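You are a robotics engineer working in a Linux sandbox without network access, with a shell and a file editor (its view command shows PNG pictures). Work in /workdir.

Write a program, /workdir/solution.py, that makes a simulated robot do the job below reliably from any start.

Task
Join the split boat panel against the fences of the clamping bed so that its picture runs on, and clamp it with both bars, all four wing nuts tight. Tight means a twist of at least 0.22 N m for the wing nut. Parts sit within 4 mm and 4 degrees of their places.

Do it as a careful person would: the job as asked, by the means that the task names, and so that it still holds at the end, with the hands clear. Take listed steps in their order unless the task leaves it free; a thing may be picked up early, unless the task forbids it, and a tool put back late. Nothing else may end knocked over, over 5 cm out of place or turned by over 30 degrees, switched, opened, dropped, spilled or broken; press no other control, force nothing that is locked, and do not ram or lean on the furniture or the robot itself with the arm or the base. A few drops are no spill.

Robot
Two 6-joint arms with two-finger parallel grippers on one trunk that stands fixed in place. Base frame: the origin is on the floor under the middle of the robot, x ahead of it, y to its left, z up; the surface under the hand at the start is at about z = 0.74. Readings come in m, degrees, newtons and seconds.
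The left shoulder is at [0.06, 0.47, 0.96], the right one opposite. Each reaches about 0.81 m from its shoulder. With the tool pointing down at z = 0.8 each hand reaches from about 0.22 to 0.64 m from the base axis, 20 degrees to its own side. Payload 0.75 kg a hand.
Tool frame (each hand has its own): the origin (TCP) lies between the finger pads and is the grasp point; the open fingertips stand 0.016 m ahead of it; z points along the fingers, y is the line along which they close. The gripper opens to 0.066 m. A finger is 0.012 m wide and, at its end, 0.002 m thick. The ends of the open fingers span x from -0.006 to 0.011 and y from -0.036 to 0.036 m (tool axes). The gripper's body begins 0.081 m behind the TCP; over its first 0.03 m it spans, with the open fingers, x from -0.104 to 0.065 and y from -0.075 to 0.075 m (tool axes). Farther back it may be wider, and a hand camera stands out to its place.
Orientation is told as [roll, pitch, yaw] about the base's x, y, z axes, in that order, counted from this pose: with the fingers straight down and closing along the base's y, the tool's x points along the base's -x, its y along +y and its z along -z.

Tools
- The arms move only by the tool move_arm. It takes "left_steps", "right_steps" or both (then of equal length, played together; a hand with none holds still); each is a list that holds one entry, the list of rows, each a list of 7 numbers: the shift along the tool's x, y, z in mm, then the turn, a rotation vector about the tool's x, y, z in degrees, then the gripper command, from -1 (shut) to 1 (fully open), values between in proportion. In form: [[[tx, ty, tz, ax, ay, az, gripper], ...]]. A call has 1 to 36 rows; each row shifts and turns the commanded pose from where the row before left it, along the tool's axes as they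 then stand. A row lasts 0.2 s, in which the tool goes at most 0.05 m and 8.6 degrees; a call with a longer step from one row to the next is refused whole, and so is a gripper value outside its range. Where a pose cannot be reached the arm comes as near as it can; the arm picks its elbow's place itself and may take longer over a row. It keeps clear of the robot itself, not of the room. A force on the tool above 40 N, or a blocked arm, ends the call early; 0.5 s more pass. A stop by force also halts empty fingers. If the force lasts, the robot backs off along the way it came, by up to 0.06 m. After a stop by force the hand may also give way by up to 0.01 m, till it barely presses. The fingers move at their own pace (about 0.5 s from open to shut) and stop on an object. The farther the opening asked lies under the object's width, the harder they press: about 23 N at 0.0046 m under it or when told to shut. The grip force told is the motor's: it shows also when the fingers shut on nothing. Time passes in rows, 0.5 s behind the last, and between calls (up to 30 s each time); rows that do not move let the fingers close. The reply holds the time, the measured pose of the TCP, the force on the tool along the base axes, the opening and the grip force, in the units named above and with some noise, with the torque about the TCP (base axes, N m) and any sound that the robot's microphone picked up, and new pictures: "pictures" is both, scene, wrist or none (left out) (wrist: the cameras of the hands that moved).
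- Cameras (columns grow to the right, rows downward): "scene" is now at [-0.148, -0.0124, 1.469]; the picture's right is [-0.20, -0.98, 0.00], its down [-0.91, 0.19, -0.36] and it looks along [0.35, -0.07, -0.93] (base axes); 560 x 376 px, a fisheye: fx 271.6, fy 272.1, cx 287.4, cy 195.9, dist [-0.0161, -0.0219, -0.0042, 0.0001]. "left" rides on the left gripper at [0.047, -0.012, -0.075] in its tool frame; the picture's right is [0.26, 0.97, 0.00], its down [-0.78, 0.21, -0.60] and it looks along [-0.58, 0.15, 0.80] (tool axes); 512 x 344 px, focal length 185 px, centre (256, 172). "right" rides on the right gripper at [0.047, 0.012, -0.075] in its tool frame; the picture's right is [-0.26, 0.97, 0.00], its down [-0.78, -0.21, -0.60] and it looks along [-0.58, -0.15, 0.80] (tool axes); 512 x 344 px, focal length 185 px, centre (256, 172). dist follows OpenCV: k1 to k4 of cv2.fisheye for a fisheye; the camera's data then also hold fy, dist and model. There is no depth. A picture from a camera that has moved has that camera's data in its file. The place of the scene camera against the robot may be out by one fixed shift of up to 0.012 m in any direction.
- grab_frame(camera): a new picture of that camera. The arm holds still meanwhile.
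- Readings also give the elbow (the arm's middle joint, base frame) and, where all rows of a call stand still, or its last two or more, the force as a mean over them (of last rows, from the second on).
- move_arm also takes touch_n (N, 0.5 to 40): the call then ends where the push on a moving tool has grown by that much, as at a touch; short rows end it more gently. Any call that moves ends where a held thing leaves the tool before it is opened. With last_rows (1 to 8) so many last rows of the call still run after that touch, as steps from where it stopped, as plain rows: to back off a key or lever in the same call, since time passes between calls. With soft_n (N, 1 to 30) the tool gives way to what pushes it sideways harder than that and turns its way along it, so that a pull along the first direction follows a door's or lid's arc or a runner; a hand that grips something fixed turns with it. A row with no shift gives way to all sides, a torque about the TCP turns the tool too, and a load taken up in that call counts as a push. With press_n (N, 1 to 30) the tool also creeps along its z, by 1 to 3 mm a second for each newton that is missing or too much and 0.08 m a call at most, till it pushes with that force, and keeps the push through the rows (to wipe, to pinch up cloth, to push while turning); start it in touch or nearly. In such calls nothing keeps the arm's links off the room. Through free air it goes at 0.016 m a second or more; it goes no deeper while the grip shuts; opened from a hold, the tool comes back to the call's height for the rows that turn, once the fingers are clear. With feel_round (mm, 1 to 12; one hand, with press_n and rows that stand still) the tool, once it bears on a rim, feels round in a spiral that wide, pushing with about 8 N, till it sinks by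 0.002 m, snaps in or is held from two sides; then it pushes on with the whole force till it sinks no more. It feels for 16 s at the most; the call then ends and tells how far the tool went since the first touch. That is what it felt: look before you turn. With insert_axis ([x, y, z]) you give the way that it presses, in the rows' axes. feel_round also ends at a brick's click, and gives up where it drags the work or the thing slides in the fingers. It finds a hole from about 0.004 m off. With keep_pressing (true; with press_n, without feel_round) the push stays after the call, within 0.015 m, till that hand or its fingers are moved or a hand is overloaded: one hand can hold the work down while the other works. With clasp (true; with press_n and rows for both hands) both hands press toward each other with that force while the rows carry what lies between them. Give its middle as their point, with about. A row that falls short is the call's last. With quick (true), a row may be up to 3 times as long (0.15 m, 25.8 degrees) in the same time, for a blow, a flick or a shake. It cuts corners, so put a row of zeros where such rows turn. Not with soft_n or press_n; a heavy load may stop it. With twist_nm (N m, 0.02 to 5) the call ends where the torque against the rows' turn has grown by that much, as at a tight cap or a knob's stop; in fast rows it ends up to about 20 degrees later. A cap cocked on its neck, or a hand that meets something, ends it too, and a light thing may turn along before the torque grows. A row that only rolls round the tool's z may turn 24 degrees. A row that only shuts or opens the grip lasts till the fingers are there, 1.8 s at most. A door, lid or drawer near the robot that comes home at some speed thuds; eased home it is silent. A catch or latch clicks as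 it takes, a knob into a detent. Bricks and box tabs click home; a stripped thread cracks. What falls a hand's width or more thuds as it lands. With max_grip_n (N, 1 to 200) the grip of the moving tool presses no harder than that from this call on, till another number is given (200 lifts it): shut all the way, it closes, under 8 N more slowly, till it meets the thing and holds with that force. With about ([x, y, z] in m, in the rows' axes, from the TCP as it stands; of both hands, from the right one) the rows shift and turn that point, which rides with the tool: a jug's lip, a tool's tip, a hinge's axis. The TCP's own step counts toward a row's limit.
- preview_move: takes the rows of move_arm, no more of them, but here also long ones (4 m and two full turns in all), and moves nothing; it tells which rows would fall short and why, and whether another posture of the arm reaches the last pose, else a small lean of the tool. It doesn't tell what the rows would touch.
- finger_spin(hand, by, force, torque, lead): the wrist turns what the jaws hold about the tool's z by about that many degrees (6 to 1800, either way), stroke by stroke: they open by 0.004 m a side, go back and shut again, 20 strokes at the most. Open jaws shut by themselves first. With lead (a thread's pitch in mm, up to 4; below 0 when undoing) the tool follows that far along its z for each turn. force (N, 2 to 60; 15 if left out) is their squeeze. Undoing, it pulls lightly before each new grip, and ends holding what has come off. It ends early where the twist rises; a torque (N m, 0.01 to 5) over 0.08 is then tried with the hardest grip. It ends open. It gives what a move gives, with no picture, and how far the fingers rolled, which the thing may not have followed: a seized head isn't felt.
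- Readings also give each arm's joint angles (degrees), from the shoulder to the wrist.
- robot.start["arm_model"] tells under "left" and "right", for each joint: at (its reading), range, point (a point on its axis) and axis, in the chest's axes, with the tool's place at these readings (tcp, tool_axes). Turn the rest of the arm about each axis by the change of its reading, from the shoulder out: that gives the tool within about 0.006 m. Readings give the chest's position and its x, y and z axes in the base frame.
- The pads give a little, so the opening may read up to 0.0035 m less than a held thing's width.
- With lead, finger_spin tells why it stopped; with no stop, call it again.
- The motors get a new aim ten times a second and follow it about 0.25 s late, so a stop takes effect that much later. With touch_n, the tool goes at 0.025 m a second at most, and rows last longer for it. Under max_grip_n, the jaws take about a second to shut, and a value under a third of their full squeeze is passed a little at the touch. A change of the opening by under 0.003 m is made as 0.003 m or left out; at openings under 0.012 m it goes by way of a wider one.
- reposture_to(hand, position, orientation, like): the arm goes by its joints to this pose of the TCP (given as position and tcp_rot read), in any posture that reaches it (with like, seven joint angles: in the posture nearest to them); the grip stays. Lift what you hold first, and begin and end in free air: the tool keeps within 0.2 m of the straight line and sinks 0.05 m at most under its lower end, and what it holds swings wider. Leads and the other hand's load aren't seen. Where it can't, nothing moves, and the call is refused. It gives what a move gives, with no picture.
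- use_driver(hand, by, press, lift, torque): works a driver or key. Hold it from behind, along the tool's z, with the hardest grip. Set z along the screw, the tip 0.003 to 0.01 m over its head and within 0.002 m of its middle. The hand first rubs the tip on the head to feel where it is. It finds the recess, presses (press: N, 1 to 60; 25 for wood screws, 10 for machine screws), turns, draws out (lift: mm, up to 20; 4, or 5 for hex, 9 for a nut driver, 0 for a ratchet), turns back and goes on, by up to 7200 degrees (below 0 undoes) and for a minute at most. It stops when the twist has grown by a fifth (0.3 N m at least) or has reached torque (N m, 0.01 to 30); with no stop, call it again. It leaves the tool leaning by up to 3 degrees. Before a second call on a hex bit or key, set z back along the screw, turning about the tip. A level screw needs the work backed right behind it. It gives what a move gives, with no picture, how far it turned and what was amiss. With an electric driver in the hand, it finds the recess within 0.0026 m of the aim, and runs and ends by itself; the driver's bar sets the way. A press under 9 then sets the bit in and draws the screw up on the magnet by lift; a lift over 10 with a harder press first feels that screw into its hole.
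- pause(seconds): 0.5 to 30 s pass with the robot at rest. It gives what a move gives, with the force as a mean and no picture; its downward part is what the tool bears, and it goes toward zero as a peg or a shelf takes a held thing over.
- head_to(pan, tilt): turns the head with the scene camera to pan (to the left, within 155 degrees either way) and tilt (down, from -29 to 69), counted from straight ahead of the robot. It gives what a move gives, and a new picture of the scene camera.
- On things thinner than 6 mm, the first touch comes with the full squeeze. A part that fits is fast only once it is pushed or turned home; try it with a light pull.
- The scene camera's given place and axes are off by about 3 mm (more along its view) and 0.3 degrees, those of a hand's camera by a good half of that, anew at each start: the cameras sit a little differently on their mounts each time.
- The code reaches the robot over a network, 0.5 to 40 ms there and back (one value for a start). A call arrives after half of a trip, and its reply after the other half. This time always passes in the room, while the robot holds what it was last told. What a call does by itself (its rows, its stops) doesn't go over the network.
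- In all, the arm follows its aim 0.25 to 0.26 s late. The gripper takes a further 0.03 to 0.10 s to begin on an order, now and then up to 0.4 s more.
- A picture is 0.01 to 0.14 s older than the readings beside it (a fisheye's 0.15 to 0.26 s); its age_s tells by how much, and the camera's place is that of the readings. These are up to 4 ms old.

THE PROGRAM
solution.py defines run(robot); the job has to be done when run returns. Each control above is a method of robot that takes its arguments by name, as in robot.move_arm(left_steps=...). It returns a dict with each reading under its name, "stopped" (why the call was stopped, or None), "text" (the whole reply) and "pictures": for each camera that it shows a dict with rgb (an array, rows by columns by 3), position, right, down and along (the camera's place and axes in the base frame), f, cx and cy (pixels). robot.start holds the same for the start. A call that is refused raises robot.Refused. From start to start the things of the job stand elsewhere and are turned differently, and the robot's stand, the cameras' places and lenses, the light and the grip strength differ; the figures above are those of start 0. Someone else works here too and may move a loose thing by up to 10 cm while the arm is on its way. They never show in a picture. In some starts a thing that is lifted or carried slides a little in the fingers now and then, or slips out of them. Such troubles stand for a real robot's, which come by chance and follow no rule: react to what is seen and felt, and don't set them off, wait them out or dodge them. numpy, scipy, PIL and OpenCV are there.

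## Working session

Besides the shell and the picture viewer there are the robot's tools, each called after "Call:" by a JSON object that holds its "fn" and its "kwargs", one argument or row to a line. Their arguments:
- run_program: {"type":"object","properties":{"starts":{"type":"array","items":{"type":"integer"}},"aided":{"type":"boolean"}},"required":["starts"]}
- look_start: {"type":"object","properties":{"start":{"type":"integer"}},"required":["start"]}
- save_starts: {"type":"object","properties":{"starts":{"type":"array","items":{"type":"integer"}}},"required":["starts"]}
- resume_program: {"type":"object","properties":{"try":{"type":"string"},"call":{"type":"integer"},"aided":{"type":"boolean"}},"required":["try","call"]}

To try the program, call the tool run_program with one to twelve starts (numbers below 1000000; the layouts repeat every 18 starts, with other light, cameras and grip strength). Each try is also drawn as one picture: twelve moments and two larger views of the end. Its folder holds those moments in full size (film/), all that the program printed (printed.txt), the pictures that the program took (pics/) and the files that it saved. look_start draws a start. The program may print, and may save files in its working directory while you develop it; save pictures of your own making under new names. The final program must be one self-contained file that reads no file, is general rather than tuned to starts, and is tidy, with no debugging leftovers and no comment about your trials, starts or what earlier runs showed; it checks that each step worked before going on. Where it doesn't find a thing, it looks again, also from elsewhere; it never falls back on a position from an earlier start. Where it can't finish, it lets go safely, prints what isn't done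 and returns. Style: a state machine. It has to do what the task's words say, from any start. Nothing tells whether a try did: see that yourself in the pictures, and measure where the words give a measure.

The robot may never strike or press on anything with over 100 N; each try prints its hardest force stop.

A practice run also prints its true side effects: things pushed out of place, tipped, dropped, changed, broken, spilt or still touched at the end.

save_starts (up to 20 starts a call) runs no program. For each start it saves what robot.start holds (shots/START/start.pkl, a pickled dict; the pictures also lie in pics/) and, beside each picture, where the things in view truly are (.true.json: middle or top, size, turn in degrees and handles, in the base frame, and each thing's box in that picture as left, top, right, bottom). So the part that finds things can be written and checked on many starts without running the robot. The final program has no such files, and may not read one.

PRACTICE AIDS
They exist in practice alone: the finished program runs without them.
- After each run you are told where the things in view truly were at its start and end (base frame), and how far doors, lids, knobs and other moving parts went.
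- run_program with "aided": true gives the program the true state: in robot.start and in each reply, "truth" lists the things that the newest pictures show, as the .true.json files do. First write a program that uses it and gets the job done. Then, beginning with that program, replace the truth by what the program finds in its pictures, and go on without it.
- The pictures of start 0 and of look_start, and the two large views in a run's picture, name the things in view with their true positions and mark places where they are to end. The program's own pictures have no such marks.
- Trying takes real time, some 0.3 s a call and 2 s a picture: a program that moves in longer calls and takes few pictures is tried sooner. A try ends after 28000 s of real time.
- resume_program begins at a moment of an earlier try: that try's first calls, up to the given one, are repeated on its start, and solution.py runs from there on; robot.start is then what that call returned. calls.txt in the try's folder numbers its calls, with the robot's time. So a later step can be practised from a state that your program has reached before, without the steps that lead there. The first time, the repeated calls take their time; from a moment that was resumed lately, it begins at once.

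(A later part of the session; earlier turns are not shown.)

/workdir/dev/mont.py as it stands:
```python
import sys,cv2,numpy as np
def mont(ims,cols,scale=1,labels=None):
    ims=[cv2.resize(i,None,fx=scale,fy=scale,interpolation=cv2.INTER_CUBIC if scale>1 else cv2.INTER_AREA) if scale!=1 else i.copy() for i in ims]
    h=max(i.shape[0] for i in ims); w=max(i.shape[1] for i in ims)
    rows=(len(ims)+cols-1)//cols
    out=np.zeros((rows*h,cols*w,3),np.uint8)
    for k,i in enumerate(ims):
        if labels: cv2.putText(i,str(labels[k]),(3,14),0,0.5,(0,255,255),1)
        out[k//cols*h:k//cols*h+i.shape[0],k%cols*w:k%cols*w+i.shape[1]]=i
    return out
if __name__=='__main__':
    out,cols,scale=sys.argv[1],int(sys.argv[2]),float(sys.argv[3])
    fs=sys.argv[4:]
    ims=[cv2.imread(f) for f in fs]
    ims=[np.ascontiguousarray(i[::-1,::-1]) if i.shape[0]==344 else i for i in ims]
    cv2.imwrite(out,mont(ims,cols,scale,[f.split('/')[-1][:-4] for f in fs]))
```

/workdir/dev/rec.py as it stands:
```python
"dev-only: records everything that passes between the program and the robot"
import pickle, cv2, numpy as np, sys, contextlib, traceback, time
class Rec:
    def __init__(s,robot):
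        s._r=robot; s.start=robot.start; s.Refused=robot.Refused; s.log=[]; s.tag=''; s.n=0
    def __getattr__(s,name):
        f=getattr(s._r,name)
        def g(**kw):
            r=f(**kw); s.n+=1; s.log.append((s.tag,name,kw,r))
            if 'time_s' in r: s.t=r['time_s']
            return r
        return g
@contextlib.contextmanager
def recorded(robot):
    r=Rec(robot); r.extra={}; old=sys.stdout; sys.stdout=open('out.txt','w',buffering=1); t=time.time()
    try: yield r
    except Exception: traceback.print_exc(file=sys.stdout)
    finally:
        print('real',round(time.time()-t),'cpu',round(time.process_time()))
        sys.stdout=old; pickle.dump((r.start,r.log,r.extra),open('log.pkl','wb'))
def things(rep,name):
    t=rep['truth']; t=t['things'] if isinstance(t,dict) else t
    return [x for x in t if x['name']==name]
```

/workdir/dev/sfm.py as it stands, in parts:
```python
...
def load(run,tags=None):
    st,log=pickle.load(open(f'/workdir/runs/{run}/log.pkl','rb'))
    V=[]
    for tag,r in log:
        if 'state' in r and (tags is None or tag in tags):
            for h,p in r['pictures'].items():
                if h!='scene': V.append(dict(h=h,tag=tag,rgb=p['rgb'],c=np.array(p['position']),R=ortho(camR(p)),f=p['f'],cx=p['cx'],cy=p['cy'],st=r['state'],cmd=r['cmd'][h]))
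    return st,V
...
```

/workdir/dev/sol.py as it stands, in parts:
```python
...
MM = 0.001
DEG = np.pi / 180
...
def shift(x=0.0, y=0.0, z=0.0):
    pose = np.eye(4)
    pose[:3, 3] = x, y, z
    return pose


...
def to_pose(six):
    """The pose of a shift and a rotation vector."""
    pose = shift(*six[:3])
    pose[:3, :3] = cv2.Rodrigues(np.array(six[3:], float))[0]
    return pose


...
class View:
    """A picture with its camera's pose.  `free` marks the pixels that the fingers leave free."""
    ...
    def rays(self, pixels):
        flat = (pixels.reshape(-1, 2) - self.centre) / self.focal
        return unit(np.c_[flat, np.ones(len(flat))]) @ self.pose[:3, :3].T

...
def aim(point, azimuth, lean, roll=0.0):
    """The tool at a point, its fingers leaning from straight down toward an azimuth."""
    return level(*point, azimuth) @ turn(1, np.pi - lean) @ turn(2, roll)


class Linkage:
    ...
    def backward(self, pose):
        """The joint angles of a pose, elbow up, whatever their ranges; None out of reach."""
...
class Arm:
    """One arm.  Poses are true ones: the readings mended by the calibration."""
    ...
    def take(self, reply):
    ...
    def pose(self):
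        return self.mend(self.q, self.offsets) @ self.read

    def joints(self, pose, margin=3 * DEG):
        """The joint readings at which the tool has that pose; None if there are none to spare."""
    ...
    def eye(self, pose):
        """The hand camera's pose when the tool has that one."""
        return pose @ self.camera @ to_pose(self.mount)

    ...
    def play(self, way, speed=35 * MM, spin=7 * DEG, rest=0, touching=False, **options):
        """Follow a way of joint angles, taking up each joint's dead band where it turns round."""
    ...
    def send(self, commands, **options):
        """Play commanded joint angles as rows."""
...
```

View /workdir/v/a.png

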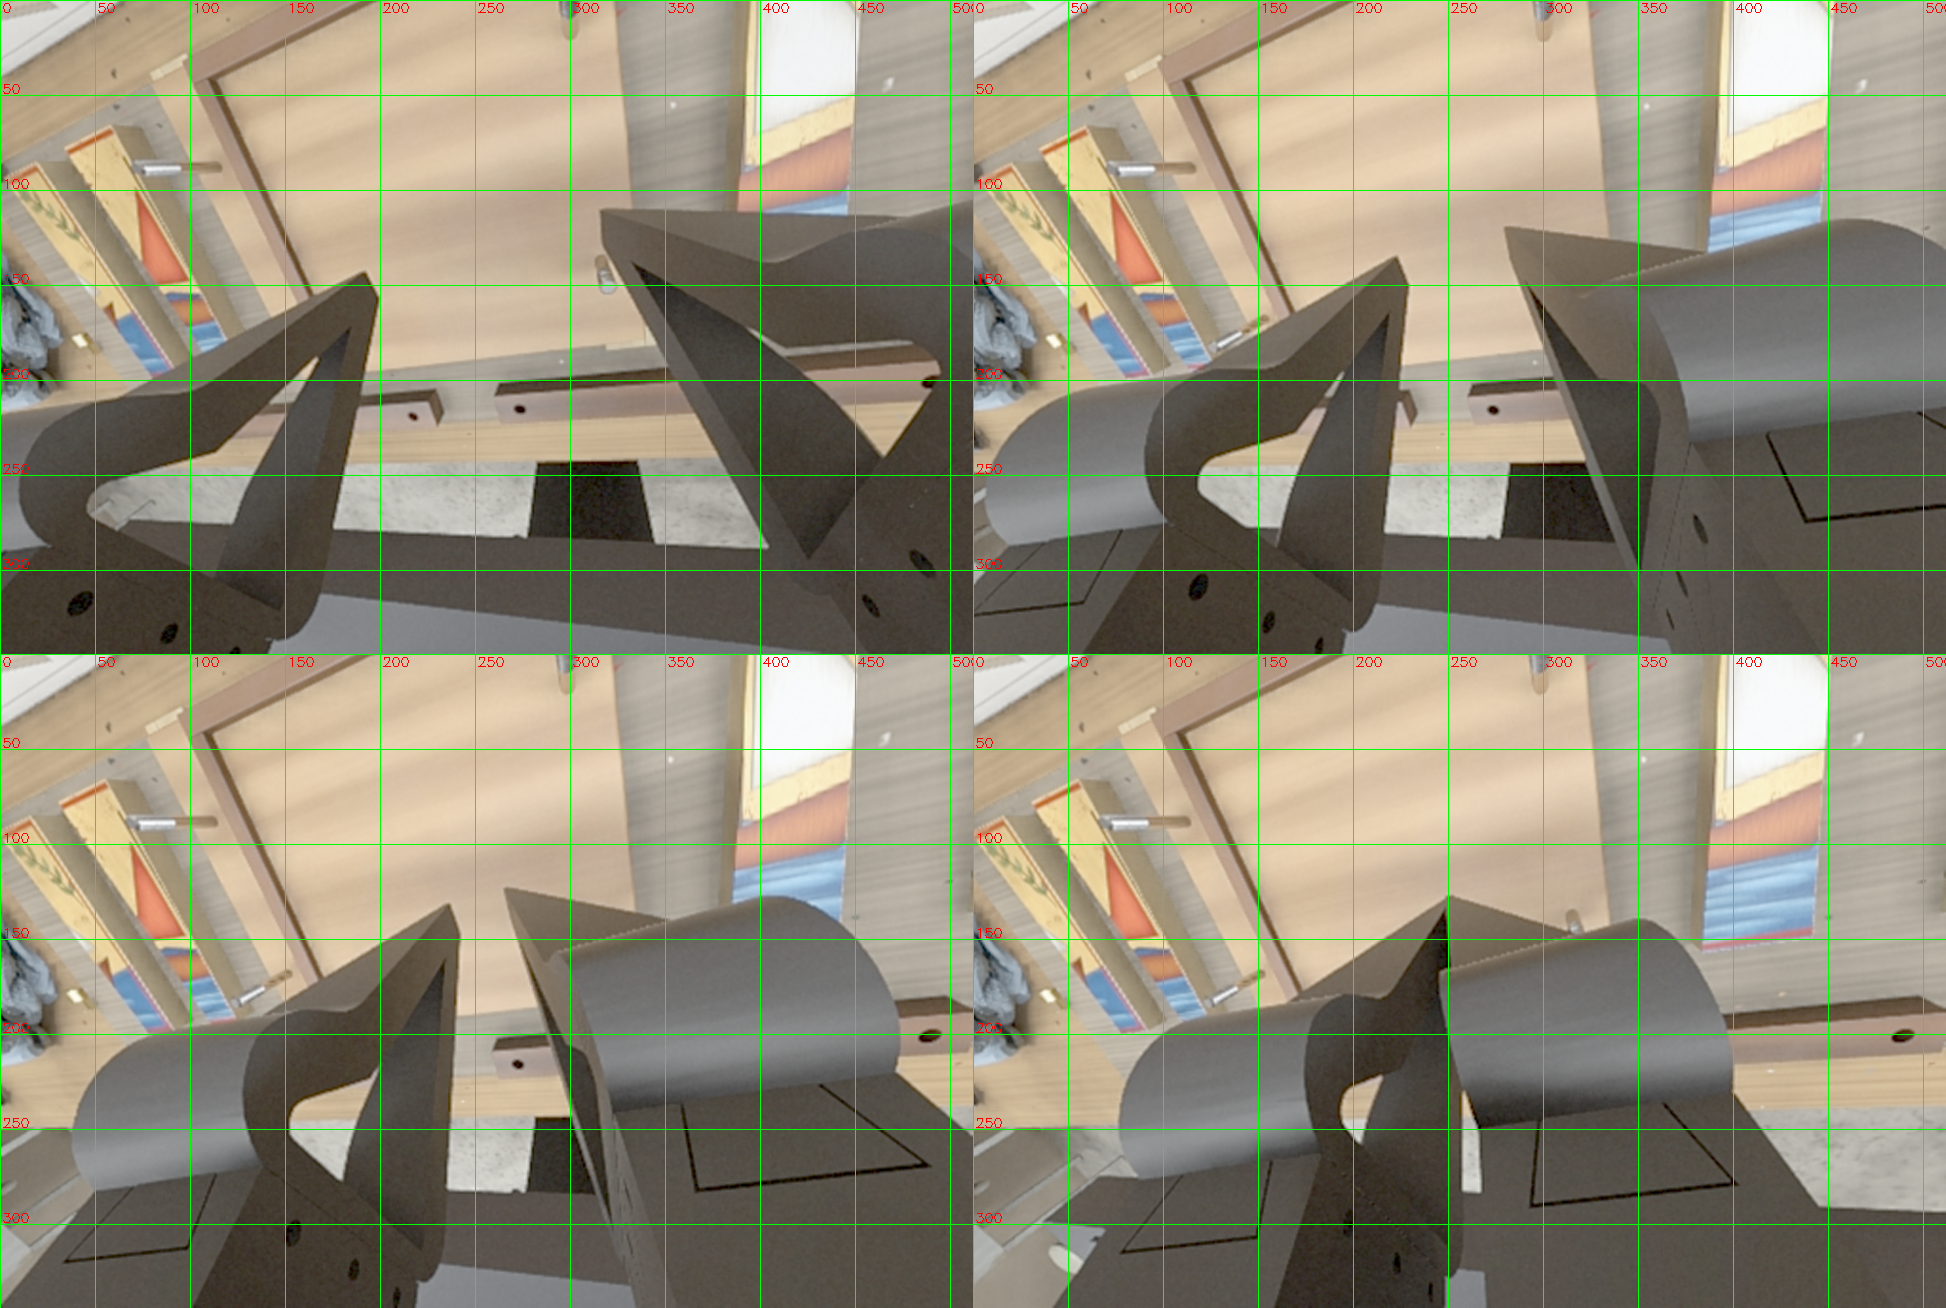

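```bash
cd /workdir; cat > dev/f2.py <<'E'
from dbg import *
start,log,keep=pickle.load(open('/workdir/runs/006_start0/log.pkl','rb'))
class Rb: pass
r=Rb(); r.start=start; R=Arm(r,'right'); print(R.camera)
v=View(start['pictures']['right']); print(v.focal,v.centre)
for mount in ([0,0,0],[-2.6,-.7,.75]):
  v.pose=shift(*np.array(mount)*MM)@R.camera; o=v.pose[:3,3]/MM
  print('mount',mount)
  def tri(obs,side):
    A=np.zeros((3,3));b=np.zeros(3)
    for w,px in obs:
        d=v.rays(np.array(px,float))[0]; P=np.eye(3)-np.outer(d,d); A+=P; b+=P@(o-[0,side*w/2,0])
    return np.linalg.solve(A,b)
  print('tipA-',tri([(66,(192,143)),(30,(222.5,135)),(15,(236,131.5))],-1))
  print('tipB-',tri([(66,(199,157)),(30,(229,150)),(15,(242,146))],-1))
  print('tipA+',tri([(66,(316.5,110)),(30,(280,119.5)),(15,(265.5,123)),(0,(251,127))],1))
  print('hole apex-',tri([(66,(184,172)),(30,(218,164)),(15,(233.5,160))],-1))
  print('hole corner-',tri([(66,(147,321)),(30,(197,315)),(15,(221,313))],-1))
  print('knee-',tri([(66,(113,237)),(30,(170,226)),(15,(196,222))],-1))
  print('knuckle base in-',tri([(66,(25,287)),(30,(102,275)),(15,(137,269))],-1))
  print('knuckle base out-',tri([(30,(20,288)),(15,(50,282)),(0,(88,277))],-1))
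  print('knuckle base out+',tri([(15,(473,219)),(0,(400,231))],1))
  print('knuckle base in+',tri([(30,(377,232)),(15,(321,240)),(0,(266,249))],1))
  for px in [(192,143),(199,157),(168,315),(150,335),(110,202),(50,211),(20,228),(10,255),(25,287),(140,343)]:
    d=v.rays(np.array(px,float))[0]; print(px,o+d*(-33-o[1])/d[1])
E
cd dev; python3 f2.py
```

```text
[[-0.26 -0.78 -0.58  0.05]
 [ 0.97 -0.21 -0.15  0.01]
 [ 0.   -0.6   0.8  -0.08]
 [ 0.    0.    0.    1.  ]]
[184.8 184.8] [256. 172.]
mount [0, 0, 0]
tipA- [10.53 -0.24 14.82]
tipB- [ 2.4   0.73 12.51]
tipA+ [11.63  0.9  13.6 ]
hole apex- [ 4.81 -1.71 -3.88]
hole corner- [-15.16  -7.22 -56.85]
knee- [ 13.84  -4.56 -45.35]
knuckle base in- [ 20.76  -8.27 -60.34]
knuckle base out- [ 23.13 -22.93 -61.79]
knuckle base out+ [ 25.62  24.63 -62.94]
knuckle base in+ [ 23.43   8.26 -61.43]
(192, 143) [ 10.59 -33.    14.35]
(199, 157) [  1.54 -33.    13.93]
(168, 315) [-15.28 -33.   -55.93]
(150, 335) [-10.1  -33.   -61.94]
(110, 202) [ 23.39 -33.   -42.  ]
(50, 211) [ 31.21 -33.   -51.74]
(20, 228) [ 32.26 -33.   -56.46]
(10, 255) [ 30.1  -33.   -60.14]
(25, 287) [ 24.79 -33.   -62.88]
(140, 343) [ -7.33 -33.   -64.11]
mount [-2.6, -0.7, 0.75]
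tipA- [ 7.93 -0.94 15.57]
tipB- [-0.2   0.03 13.26]
tipA+ [ 9.03  0.2  14.35]
hole apex- [ 2.21 -2.41 -3.13]
hole corner- [-17.76  -7.92 -56.1 ]
knee- [ 11.24  -5.26 -44.6 ]
knuckle base in- [ 18.16  -8.97 -59.59]
knuckle base out- [ 20.53 -23.63 -61.04]
knuckle base out+ [ 23.02  23.93 -62.19]
knuckle base in+ [ 20.83   7.56 -60.68]
(192, 143) [  8.55 -33.    13.72]
(199, 157) [ -0.36 -33.    13.31]
(168, 315) [-16.92 -33.   -55.49]
(150, 335) [-11.82 -33.   -61.4 ]
(110, 202) [ 21.16 -33.   -41.77]
(50, 211) [ 28.86 -33.   -51.36]
(20, 228) [ 29.89 -33.   -56.  ]
(10, 255) [ 27.76 -33.   -59.64]
(25, 287) [ 22.54 -33.   -62.34]
(140, 343) [ -9.1  -33.   -63.55]
```

```bash
cd /workdir; python3 - <<'E'
import json,glob,numpy as np
for s in range(18):
    d={}
    for f in glob.glob(f'shots/{s}/pics/*.true.json')+glob.glob(f'shots/{s}/*.true.json'):
        t=json.load(open(f)); t=t['things'] if isinstance(t,dict) else t
        for x in t: d[x['name']]=x
    if s==0:
        for k in d:
            if k in('blue work t-shirt','clamp leaflet','wing nut'): print(d[k])
    bed=np.array(d['clamping bed'].get('middle',d['clamping bed'].get('top')))
    print(s,[(k,np.round(np.array(x.get('middle'))-bed,3)[:2].tolist(),x.get('turn_deg',x.get('turn'))) for k,x in d.items() if not any(w in k for w in('piece','clamping','nut','board'))])
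E
```

```text
{'name': 'wing nut', 'centre': [0.421, -0.339, 0.761], 'size': [0.042, 0.018, 0.024], 'yaw': 8.0, 'tilt': 90, 'foot_top_z': [0.752, 0.77]}
{'name': 'blue work t-shirt', 'centre': [0.482, 0.602, 0.784], 'corners': [[0.397, 0.703, 0.742], [0.419, 0.527, 0.801], [0.572, 0.531, 0.743], [0.547, 0.75, 0.747]], 'top_z': 0.884, 'own_corners': [[0.576, 0.61, 0.744], [0.472, 0.583, 0.742], [0.563, 0.731, 0.752], [0.551, 0.543, 0.741]], 'lies_open': 0.12, 'neck': [0.372, 0.634, 0.744], 'box': [304, 138, 410, 223]}
{'name': 'clamp leaflet', 'centre': [0.736, 0.15, 0.873], 'size': [0.42, 0.193, 0.265], 'yaw': -91.0, 'tilt': 0, 'foot_top_z': [0.74, 1.005], 'box': [0, 174, 237, 342]}Traceback (most recent call last):
  File "<stdin>", line 11, in <module>
TypeError: unsupported operand type(s) for -: 'NoneType' and 'NoneType'
```

```bash
cd /workdir; python3 - <<'E'
import re
cur=None
out={}
for l in open('layouts.txt'):
    if l.startswith('---'): cur=int(l.split()[1]); out[cur]=[]; continue
    m=re.match(r'\s+(.*?)\s*\[(.*?)\]\s*(\S+)?\s*(\S+)?',l)
    out[cur].append((m[1],[float(v) for v in m[2].split(',')],m[3],m[4]))
for s,L in out.items():
    bed=[p for n,p,_,_ in L if n=='clamping bed'][0]
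    print(s,bed[:2],' '.join('%s(%d,%d|%s%s)'%({'clamping bar':'B','wing nut':'n'}.get(n,n[:3]),round((p[0]-bed[0])*1e3),round((p[1]-bed[1])*1e3),y[:-2],'' if t=='0' else '/'+t) for n,p,y,t in L if 'pie' in n or 'bar' in n or 'nut' in n))
E
```

```text
0 [0.473, 0.055] B(-155,-160|-90) B(-155,160|-90) red(5,211|-90) spr(5,297|-90) sun(1,-300|92) whi(5,-205|-90) n(-52,-394|8/90) n(-48,414|-86/90) n(20,-384|-166/90) n(121,371|48/90)
1 [0.473, 0.005] B(-163,-139|83) B(-155,160|-90) red(18,184|-88) spr(5,297|-90) sun(5,-288|-90) whi(5,-205|-90) n(-137,-335|-153/90) n(-16,381|77/90) n(70,385|-70/90)
2 [0.473, 0.055] B(-172,276|98) B(-155,-160|-90) red(5,211|-90) spr(5,297|-90) sun(100,-402|-172) whi(5,-205|-90) n(-76,407|1/73) n(-60,-365|-90) n(0,-373|123/90)
3 [0.523, -0.045] B(-209,209|-89/90) B(-155,-160|-90) red(-5,224|-84) spr(5,297|-90) sun(5,-289|-90) whi(5,-205|-90) n(-132,-392|23/90) n(-68,384|-100/90) n(4,363|57/90) n(60,-353|-63/90)
4 [0.423, -0.045] B(-185,216|108/12) B(-155,-160|-90) red(5,211|-90) spr(5,297|-90) sun(-16,-346|-3) whi(5,-205|-90) n(-126,409|-39/87) n(-94,-418|-20/126) n(60,366|44/90) n(81,-346|51/90)
5 [0.523, -0.145] B(-155,-160|-90) B(-155,160|-90) red(5,211|-90) spr(5,297|-90) sun(5,-288|-90) whi(5,-205|-90) n(-130,343|129/90) n(-82,-361|-177/90) n(68,384|-5/90) n(107,-393|28/90)
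6 [0.523, -0.045] B(-190,204|104/13) B(-155,-160|-90) red(-26,217|-99) spr(5,297|-90) sun(5,-289|-90) whi(5,-205|-90) n(-93,-407|-157/86) n(-55,409|-12/89) n(8,-395|-123/90) n(48,424|111/118)
7 [0.523, 0.005] B(-209,156|91/90) B(-155,-160|-90) red(5,211|-90) spr(5,297|-90) sun(5,-288|-90) whi(5,-205|-90) n(-107,394|-48/90) n(-92,-384|111/90) n(104,354|106/90) n(134,-376|-149/89)
8 [0.523, -0.045] B(-177,-203|95) B(-169,135|-80) red(5,211|-90) spr(5,297|-90) sun(109,-413|97/22) whi(5,-205|-90) n(-117,-316|30/90) n(81,362|150/90)
9 [0.623, -0.095] B(-165,137|78) B(-155,-160|-90) red(5,211|-90) spr(65,325|-84) sun(5,-289|-90) whi(5,-205|-90) n(-4,-357|36/90)
10 [0.523, -0.045] B(-192,201|-97/18) B(-155,-160|-90) red(5,211|-90) spr(5,297|-90) sun(5,-288|-90) whi(-17,-215|-91) n(-96,360|-15/90) n(-43,-366|4/90) n(71,385|75/90) n(119,-349|174/90)
11 [0.573, 0.005] B(-176,135|-90) B(-155,-160|-90) red(23,196|88) spr(5,297|-90) sun(5,-288|-90) whi(-4,-209|85) n(-31,376|115/90) n(-25,-369|-38/90) n(40,384|138/90)
12 [0.473, -0.095] B(-206,-219|-90/90) B(-155,160|-90) red(5,211|-90) spr(110,290|80) sun(5,-288|-90) whi(-29,-214|-99) n(-42,337|72/90) n(-22,-407|158/87) n(59,-382|-128/90) n(116,365|126/90)
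13 [0.523, -0.145] B(-155,-160|-90) B(-155,160|-90) red(-30,220|82) spr(5,297|-90) sun(5,-288|-90) whi(5,-205|-90) n(-78,-413|-85/90) n(-24,364|-108/90) n(94,369|-106/90)
14 [0.523, -0.045] B(-209,220|90/90) B(-184,-208|76/15) red(14,191|-91) spr(12,267|93) sun(5,-288|-90) whi(5,-205|-90) n(-108,392|-48/90) n(-60,-365|-90) n(-9,-392|21/90) n(8,383|101/90)
15 [0.473, -0.145] B(-155,-160|-90) B(-154,232|91) red(5,211|-90) spr(103,317|-108) sun(112,-360|4) whi(-52,-250|23) n(-72,363|-31/90) n(-61,-390|-179/90) n(59,-222|41/90)
16 [0.523, -0.095] B(-206,-140|89/90) B(-155,160|-90) red(5,211|-90) spr(5,297|-90) sun(57,-305|90) whi(-6,-236|-85) n(-113,-350|54/90) n(-36,373|-157/90) n(23,424|-35/90)
17 [0.523, -0.145] B(-196,186|98/15) B(-155,-160|-90) red(18,211|83) spr(5,297|-90) sun(5,-288|-90) whi(5,-205|-90) n(-116,376|55/90) n(-34,-348|-104/90) n(92,417|147/118)
```

```bash
cd /workdir; python3 - <<'E'
import json,glob,numpy as np
for s in range(18):
    d={}
    for f in glob.glob(f'shots/{s}/pics/*.true.json')+glob.glob(f'shots/{s}/*.true.json'):
        t=json.load(open(f)); t=t['things'] if isinstance(t,dict) else t
        for x in t: d[x['name']]=x
    bed=np.array(d['clamping bed']['centre'])
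    print(s,[(k[:9],np.round(np.array(x['centre'])-bed,3)[:2].tolist(),x.get('yaw',x.get('top_z'))) for k,x in d.items() if not any(w in k for w in('piece','clamping','nut','board'))])
E
python3 dev/mont.py v/a.png 2 1.5 runs/006_start0/film/$(ls runs/006_start0/film | head -1) shots/4/pics/*left.png; ls runs/006_start0/film
```

```text
0 [('blue work', [0.009, 0.547], 0.884), ('clamp lea', [0.263, 0.095], -91.0)]
1 [('blue work', [0.009, 0.547], 0.884)]
2 [('blue work', [0.009, 0.548], 0.884), ('clamp lea', [0.264, -0.049], -90.0)]
3 []
4 [('clamp lea', [0.263, 0.083], -83.0)]
5 [('blue work', [0.009, 0.548], 0.884)]
6 []
7 [('blue work', [0.009, 0.547], 0.884)]
8 []
9 [('folded wo', [0.007, 0.896], -91.0)]
10 []
11 []
12 [('blue work', [0.009, 0.547], 0.884), ('clamp lea', [0.247, -0.036], -92.0)]
13 [('blue work', [0.009, 0.547], 0.884)]
14 [('blue work', [0.009, 0.547], 0.884), ('clamp lea', [0.276, -0.046], -82.0)]
15 [('clamp lea', [0.269, 0.02], -82.0)]
16 [('blue work', [0.009, 0.548], 0.884)]
17 []
00_0s.png
01_6s.png
02_14s.png
03_26s.png
04_34s.png
05_43s.png
06_48s.png
07_54s.png
08_60s.png
09_74s.png
10_79s.png
11_83s.png
```

View /workdir/v/a.png

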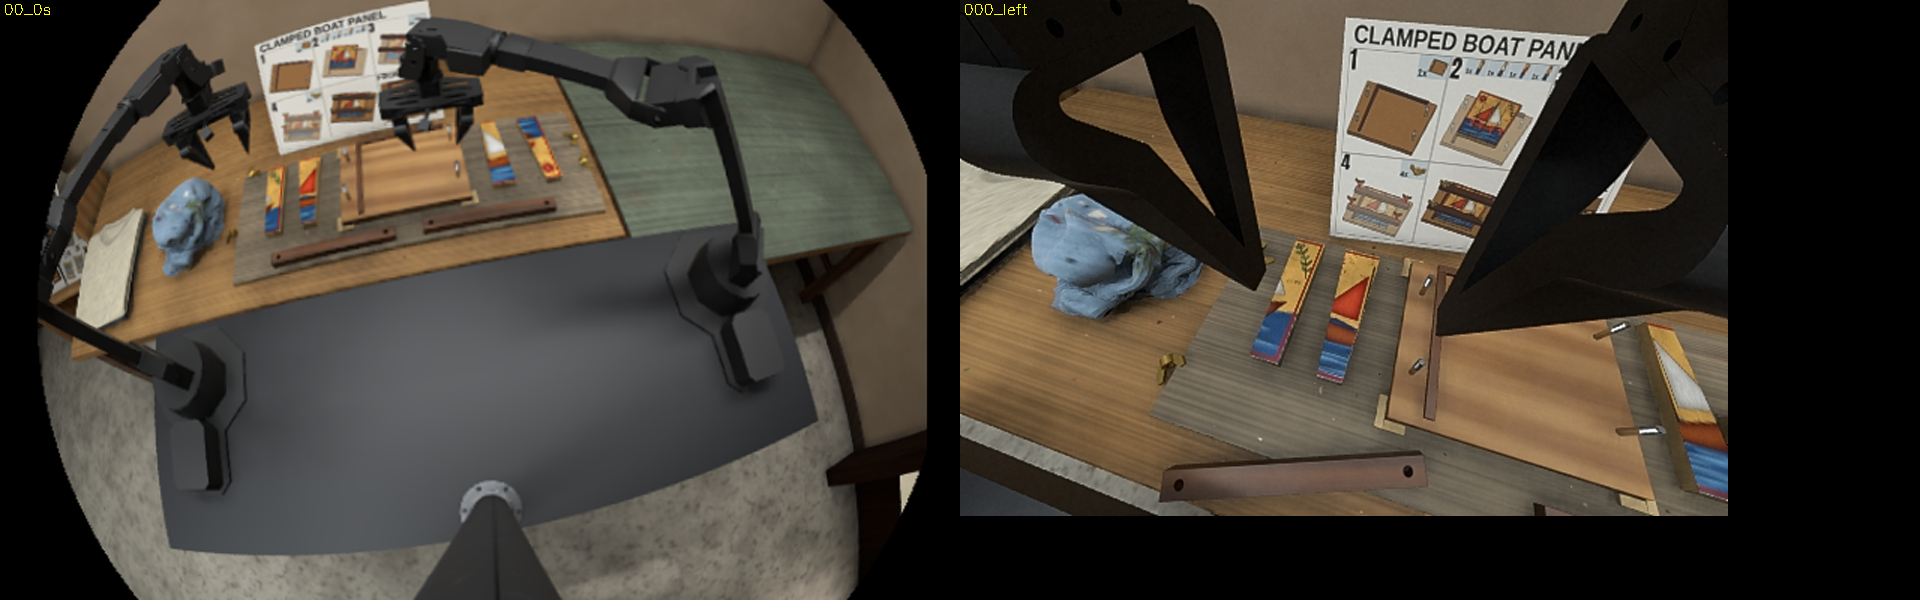

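```bash
cd /workdir; cat > dev/f3.py <<'E'
from dbg import *
start,log,keep=pickle.load(open(sys.argv[1]+'/log.pkl','rb'))
class Rb: pass
r=Rb(); r.start=start; A={s:Arm(r,s) for s in('left','right')}
cmd={s:A[s].read.copy() for s in A}; pq={s:A[s].q.copy() for s in A}; pc={s:A[s].q.copy() for s in A}
for i,(tag,name,kw,rep) in enumerate(log):
    if name!='move_arm': continue
    for s in A:
        if s+'_steps' in kw:
            for row in kw[s+'_steps'][0]: cmd[s]=cmd[s]@to_pose(np.r_[np.array(row[:3])*MM,np.array(row[3:6])*DEG])
            A[s].take(rep); c=A[s].linkage.backward(cmd[s])
            if int(sys.argv[2])<=i<int(sys.argv[3]): print(i,s[0],len(kw[s+'_steps'][0]),'dc',(c-pc[s])/DEG,'dq',(A[s].q-pq[s])/DEG,'lead',(c-A[s].q)/DEG)
            pc[s]=c; pq[s]=A[s].q.copy()
E
cd dev; python3 f3.py ../runs/006_start0 36 80
```

```text
36 r 2 dc [-0.    0.18 -0.06  0.15  0.   -0.05] dq [0. 0. 0. 0. 0. 0.] lead [-0.05  0.78 -0.56  0.33  0.13 -0.12]
37 r 2 dc [ 0.    0.18 -0.06  0.15 -0.   -0.05] dq [-0.01  0.09 -0.04  0.28 -0.05  0.04] lead [-0.04  0.87 -0.59  0.2   0.17 -0.21]
38 r 2 dc [ 0.    0.09  0.   -0.2   0.04 -0.09] dq [-0.02  0.08 -0.15  0.09  0.14 -0.14] lead [-0.02  0.88 -0.44 -0.09  0.08 -0.16]
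39 r 2 dc [ 0.   -0.    0.58 -0.22 -0.24  0.16] dq [ 0.02 -0.07  0.14 -0.22 -0.14  0.07] lead [-0.04  0.95  0.   -0.08 -0.02 -0.07]
41 r 8 dc [ 0.    0.08  0.   -0.    0.24 40.5 ] dq [ 0.02  0.26 -0.13 -0.1   0.15 40.15] lead [-0.06  0.77  0.13  0.02  0.07  0.28]
42 r 2 dc [-0.   -2.1   0.12  0.2  -0.24  0.33] dq [-0.03 -0.01  0.07  0.13 -0.03  0.55] lead [-0.02 -1.32  0.18  0.09 -0.15  0.06]
43 r 2 dc [ 0.   -0.17  0.05 -0.   -0.08 -0.22] dq [ 0.04 -0.16  0.46  0.07 -0.51 -0.37] lead [-0.07 -1.34 -0.23  0.02  0.29  0.2 ]
44 r 2 dc [ 0.   -0.   -0.6  -0.2   0.43  0.16] dq [ 0.    0.02 -0.05 -0.18  0.33  0.33] lead [-0.07 -1.35 -0.78 -0.01  0.39  0.03]
45 r 2 dc [ 0.    0.   -0.36  0.2   0.11 -0.19] dq [-0.06 -0.04 -0.09  0.31  0.06 -0.01] lead [-0.01 -1.32 -1.06 -0.12  0.44 -0.15]
46 r 2 dc [ 0.    0.   -0.28 -0.23  0.05 -0.18] dq [ 0.03  0.05 -1.01 -0.22  0.63 -0.37] lead [-0.03 -1.36 -0.32 -0.14 -0.14  0.04]
48 r 8 dc [-0.   -0.04  1.34 -0.   -0.58 40.69] dq [ 0.02 -0.04  0.69 -0.18 -0.62 40.57] lead [-0.05 -1.36  0.33  0.05 -0.1   0.16]
49 r 2 dc [-0.    0.    0.05  0.19 -0.    0.12] dq [-0.   -0.    0.01  0.2  -0.03  0.16] lead [-0.04 -1.36  0.37  0.03 -0.08  0.12]
51 r 8 dc [-0.    0.    0.04  0.    0.22 40.5 ] dq [-0.03 -0.04  0.46  0.14  0.17 40.39] lead [-0.01 -1.32 -0.05 -0.11 -0.03  0.23]
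52 r 2 dc [ 0.    2.1  -0.6  -0.2  -0.22  0.07] dq [ 0.03  0.05 -0.13 -0.23 -0.19 -0.01] lead [-0.04  0.74 -0.52 -0.08 -0.06  0.3 ]
53 r 2 dc [-0.    0.   -0.29  0.2   0.24  0.07] dq [-0.01  0.03 -0.22  0.03  0.09 -0.01] lead [-0.03  0.7  -0.58  0.09  0.09  0.39]
54 r 2 dc [ 0.   -0.   -0.07  0.   -0.    0.09] dq [ 0.01 -0.01  0.02 -0.04 -0.1   0.52] lead [-0.04  0.71 -0.67  0.13  0.19 -0.04]
55 r 2 dc [-0.   -0.   -0.08  0.06  0.09 -0.43] dq [-0.02 -0.   -0.1   0.02  0.19 -0.33] lead [-0.01  0.71 -0.65  0.18  0.08 -0.14]
57 r 31 dc [  -0.      0.      0.      0.04   -0.21 -202.6 ] dq [  -0.02   -0.07   -0.43    0.27   -0.14 -203.08] lead [ 0.01  0.79 -0.22 -0.05  0.01  0.34]
58 r 2 dc [ 0.21  0.05  0.6  -0.22  0.    0.63] dq [ 0.11  0.06  0.49 -0.2  -0.24  0.64] lead [ 0.11  0.78 -0.11 -0.07  0.26  0.34]
59 r 2 dc [-0.24  0.   -0.6  -0.    0.28 -0.16] dq [-0.04 -0.02  0.03  0.04  0.27 -0.06] lead [-0.09  0.8  -0.75 -0.11  0.27  0.24]
60 r 2 dc [-0.   -0.   -0.08 -0.06 -0.   -0.1 ] dq [-0.01  0.01 -0.02  0.    0.01 -0.01] lead [-0.08  0.79 -0.8  -0.18  0.26  0.15]
62 r 8 dc [  0.     0.    -0.05  -0.04   0.   -40.59] dq [ -0.03   0.05  -0.37  -0.12   0.16 -40.51] lead [-0.05  0.74 -0.48 -0.1   0.1   0.08]
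63 r 2 dc [-0.   -2.08  0.59  0.18 -0.23 -0.07] dq [-0.   -0.06  0.14 -0.02 -0.18  0.  ] lead [-0.05 -1.28 -0.03  0.1   0.05  0.  ]
64 r 2 dc [ 0.    0.    0.17  0.08  0.   -0.08] dq [0. 0. 0. 0. 0. 0.] lead [-0.05 -1.28  0.14  0.18  0.05 -0.08]
65 r 2 dc [ 0.   -0.    0.17  0.08  0.   -0.08] dq [-0.01 -0.02  0.04  0.   -0.02 -0.01] lead [-0.04 -1.26  0.27  0.25  0.07 -0.15]
66 r 2 dc [ 0.    0.    0.13  0.08  0.   -0.07] dq [-0.04 -0.03  0.38  0.43 -0.12 -0.61] lead [-0.   -1.23  0.02 -0.1   0.18  0.39]
67 r 2 dc [ 0.21  2.1  -0.6  -0.36  0.24  0.54] dq [ 0.1   0.04 -0.12 -0.38  0.14  0.65] lead [ 0.12  0.82 -0.46 -0.08  0.28  0.27]
```

```bash
cd /workdir; cat > solution.py <<'E'
import sys; sys.path.insert(0,'/workdir/dev')
from dbg import *
from rec import *
def run(robot):
  with recorded(robot) as robot:
    L,R=Arm(robot,'left'),Arm(robot,'right'); keep=robot.extra
    L.play([L.joints(aim([.3,.5,1.05],0,0))])
    R.play([R.joints(aim([.45,-.08,.9],0.8,0.2))],rest=3)
    q0=R.command.copy()
    def step(tag,*ds,rest=1):
        c=[R.command]
        for d in ds: c.append(c[-1]+np.array(d)*DEG)
        p=R.q.copy(); R.send(c+c[-1:]*rest); print(tag,'c',(R.command-q0)/DEG,'dq',(R.q-p)/DEG,'lead',(R.command-R.q)/DEG)
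    E=np.eye(6)
    for j,big,small in ((5,3,.12),(2,2,.1),(1,3,.08),(4,2,.12),(0,1,.05)):
        step('big%d'%j,E[j]*big,rest=3)
        for k in range(8): step('plain',E[j]*small)
        for k in range(8): step('wiggl',E[j]*small-E[5]*2,E[5]*2)
        step('back',-E[j]*(big+16*small),rest=3)
        for k in range(3): step('wiggl',-E[5]*2,E[5]*2)
E

```

```text
(no output)
```

Call:
{"fn": "run_program", "kwargs": {
  "starts": [0]
}}

```text
start 0: the program ran to its end; ended at 115 s after 107 calls; force stops 0; side effects: none; picture: runs/007_start0/film.png
truly, at the start (base frame, m): sun piece middle [0.474, -0.245, 0.762], turned 92.0 degrees; red sail piece middle [0.478, 0.266, 0.762], turned -90.0 degrees; white sail piece middle [0.478, -0.15, 0.762], turned -90.0 degrees; sprig piece middle [0.478, 0.352, 0.762], turned -90.0 degrees; clamping bar middle [0.318, 0.215, 0.762], turned -90.0 degrees; clamping bar middle [0.318, -0.105, 0.762], turned -90.0 degrees; wing nut middle [0.594, 0.426, 0.761], turned 48.0 degrees; wing nut middle [0.493, -0.329, 0.761], turned -166.0 degrees; wing nut middle [0.425, 0.469, 0.749], turned -86.0 degrees; wing nut middle [0.421, -0.339, 0.761], turned 8.0 degrees; clamp work board middle [0.443, 0.055, 0.749], turned -90.0 degrees; clamping bed middle [0.473, 0.055, 0.786], turned -90.0 degrees; blue work t-shirt middle [0.482, 0.602, 0.784], its own corners (two of the hem, then the upper outer ends) [[0.576, 0.61, 0.744], [0.472, 0.583, 0.742], [0.563, 0.731, 0.752], [0.551, 0.543, 0.741]], the middle of its top edge [0.372, 0.634, 0.744], 12% lying open; clamp leaflet middle [0.736, 0.15, 0.873], turned -91.0 degrees
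truly, at the end (base frame, m): sun piece middle [0.474, -0.245, 0.762], turned 92.0 degrees; red sail piece middle [0.478, 0.266, 0.762], turned -90.0 degrees; white sail piece middle [0.478, -0.15, 0.762], turned -90.0 degrees; sprig piece middle [0.478, 0.352, 0.762], turned -90.0 degrees; clamping bar middle [0.318, 0.215, 0.762], turned -90.0 degrees; clamping bar middle [0.318, -0.105, 0.762], turned -90.0 degrees; wing nut middle [0.594, 0.426, 0.761], turned 48.0 degrees; wing nut middle [0.493, -0.329, 0.761], turned -166.0 degrees; wing nut middle [0.425, 0.469, 0.749], turned -86.0 degrees; wing nut middle [0.421, -0.339, 0.761], turned 8.0 degrees; clamping bed middle [0.473, 0.055, 0.786], turned -90.0 degrees; clamp work board middle [0.443, 0.055, 0.749], turned -90.0 degrees; blue work t-shirt middle [0.482, 0.602, 0.784], its own corners (two of the hem, then the upper outer ends) [[0.576, 0.61, 0.744], [0.472, 0.583, 0.742], [0.563, 0.731, 0.752], [0.551, 0.543, 0.741]], the middle of its top edge [0.372, 0.634, 0.744], 12% lying open; clamp leaflet middle [0.736, 0.15, 0.873], turned -91.0 degrees
```

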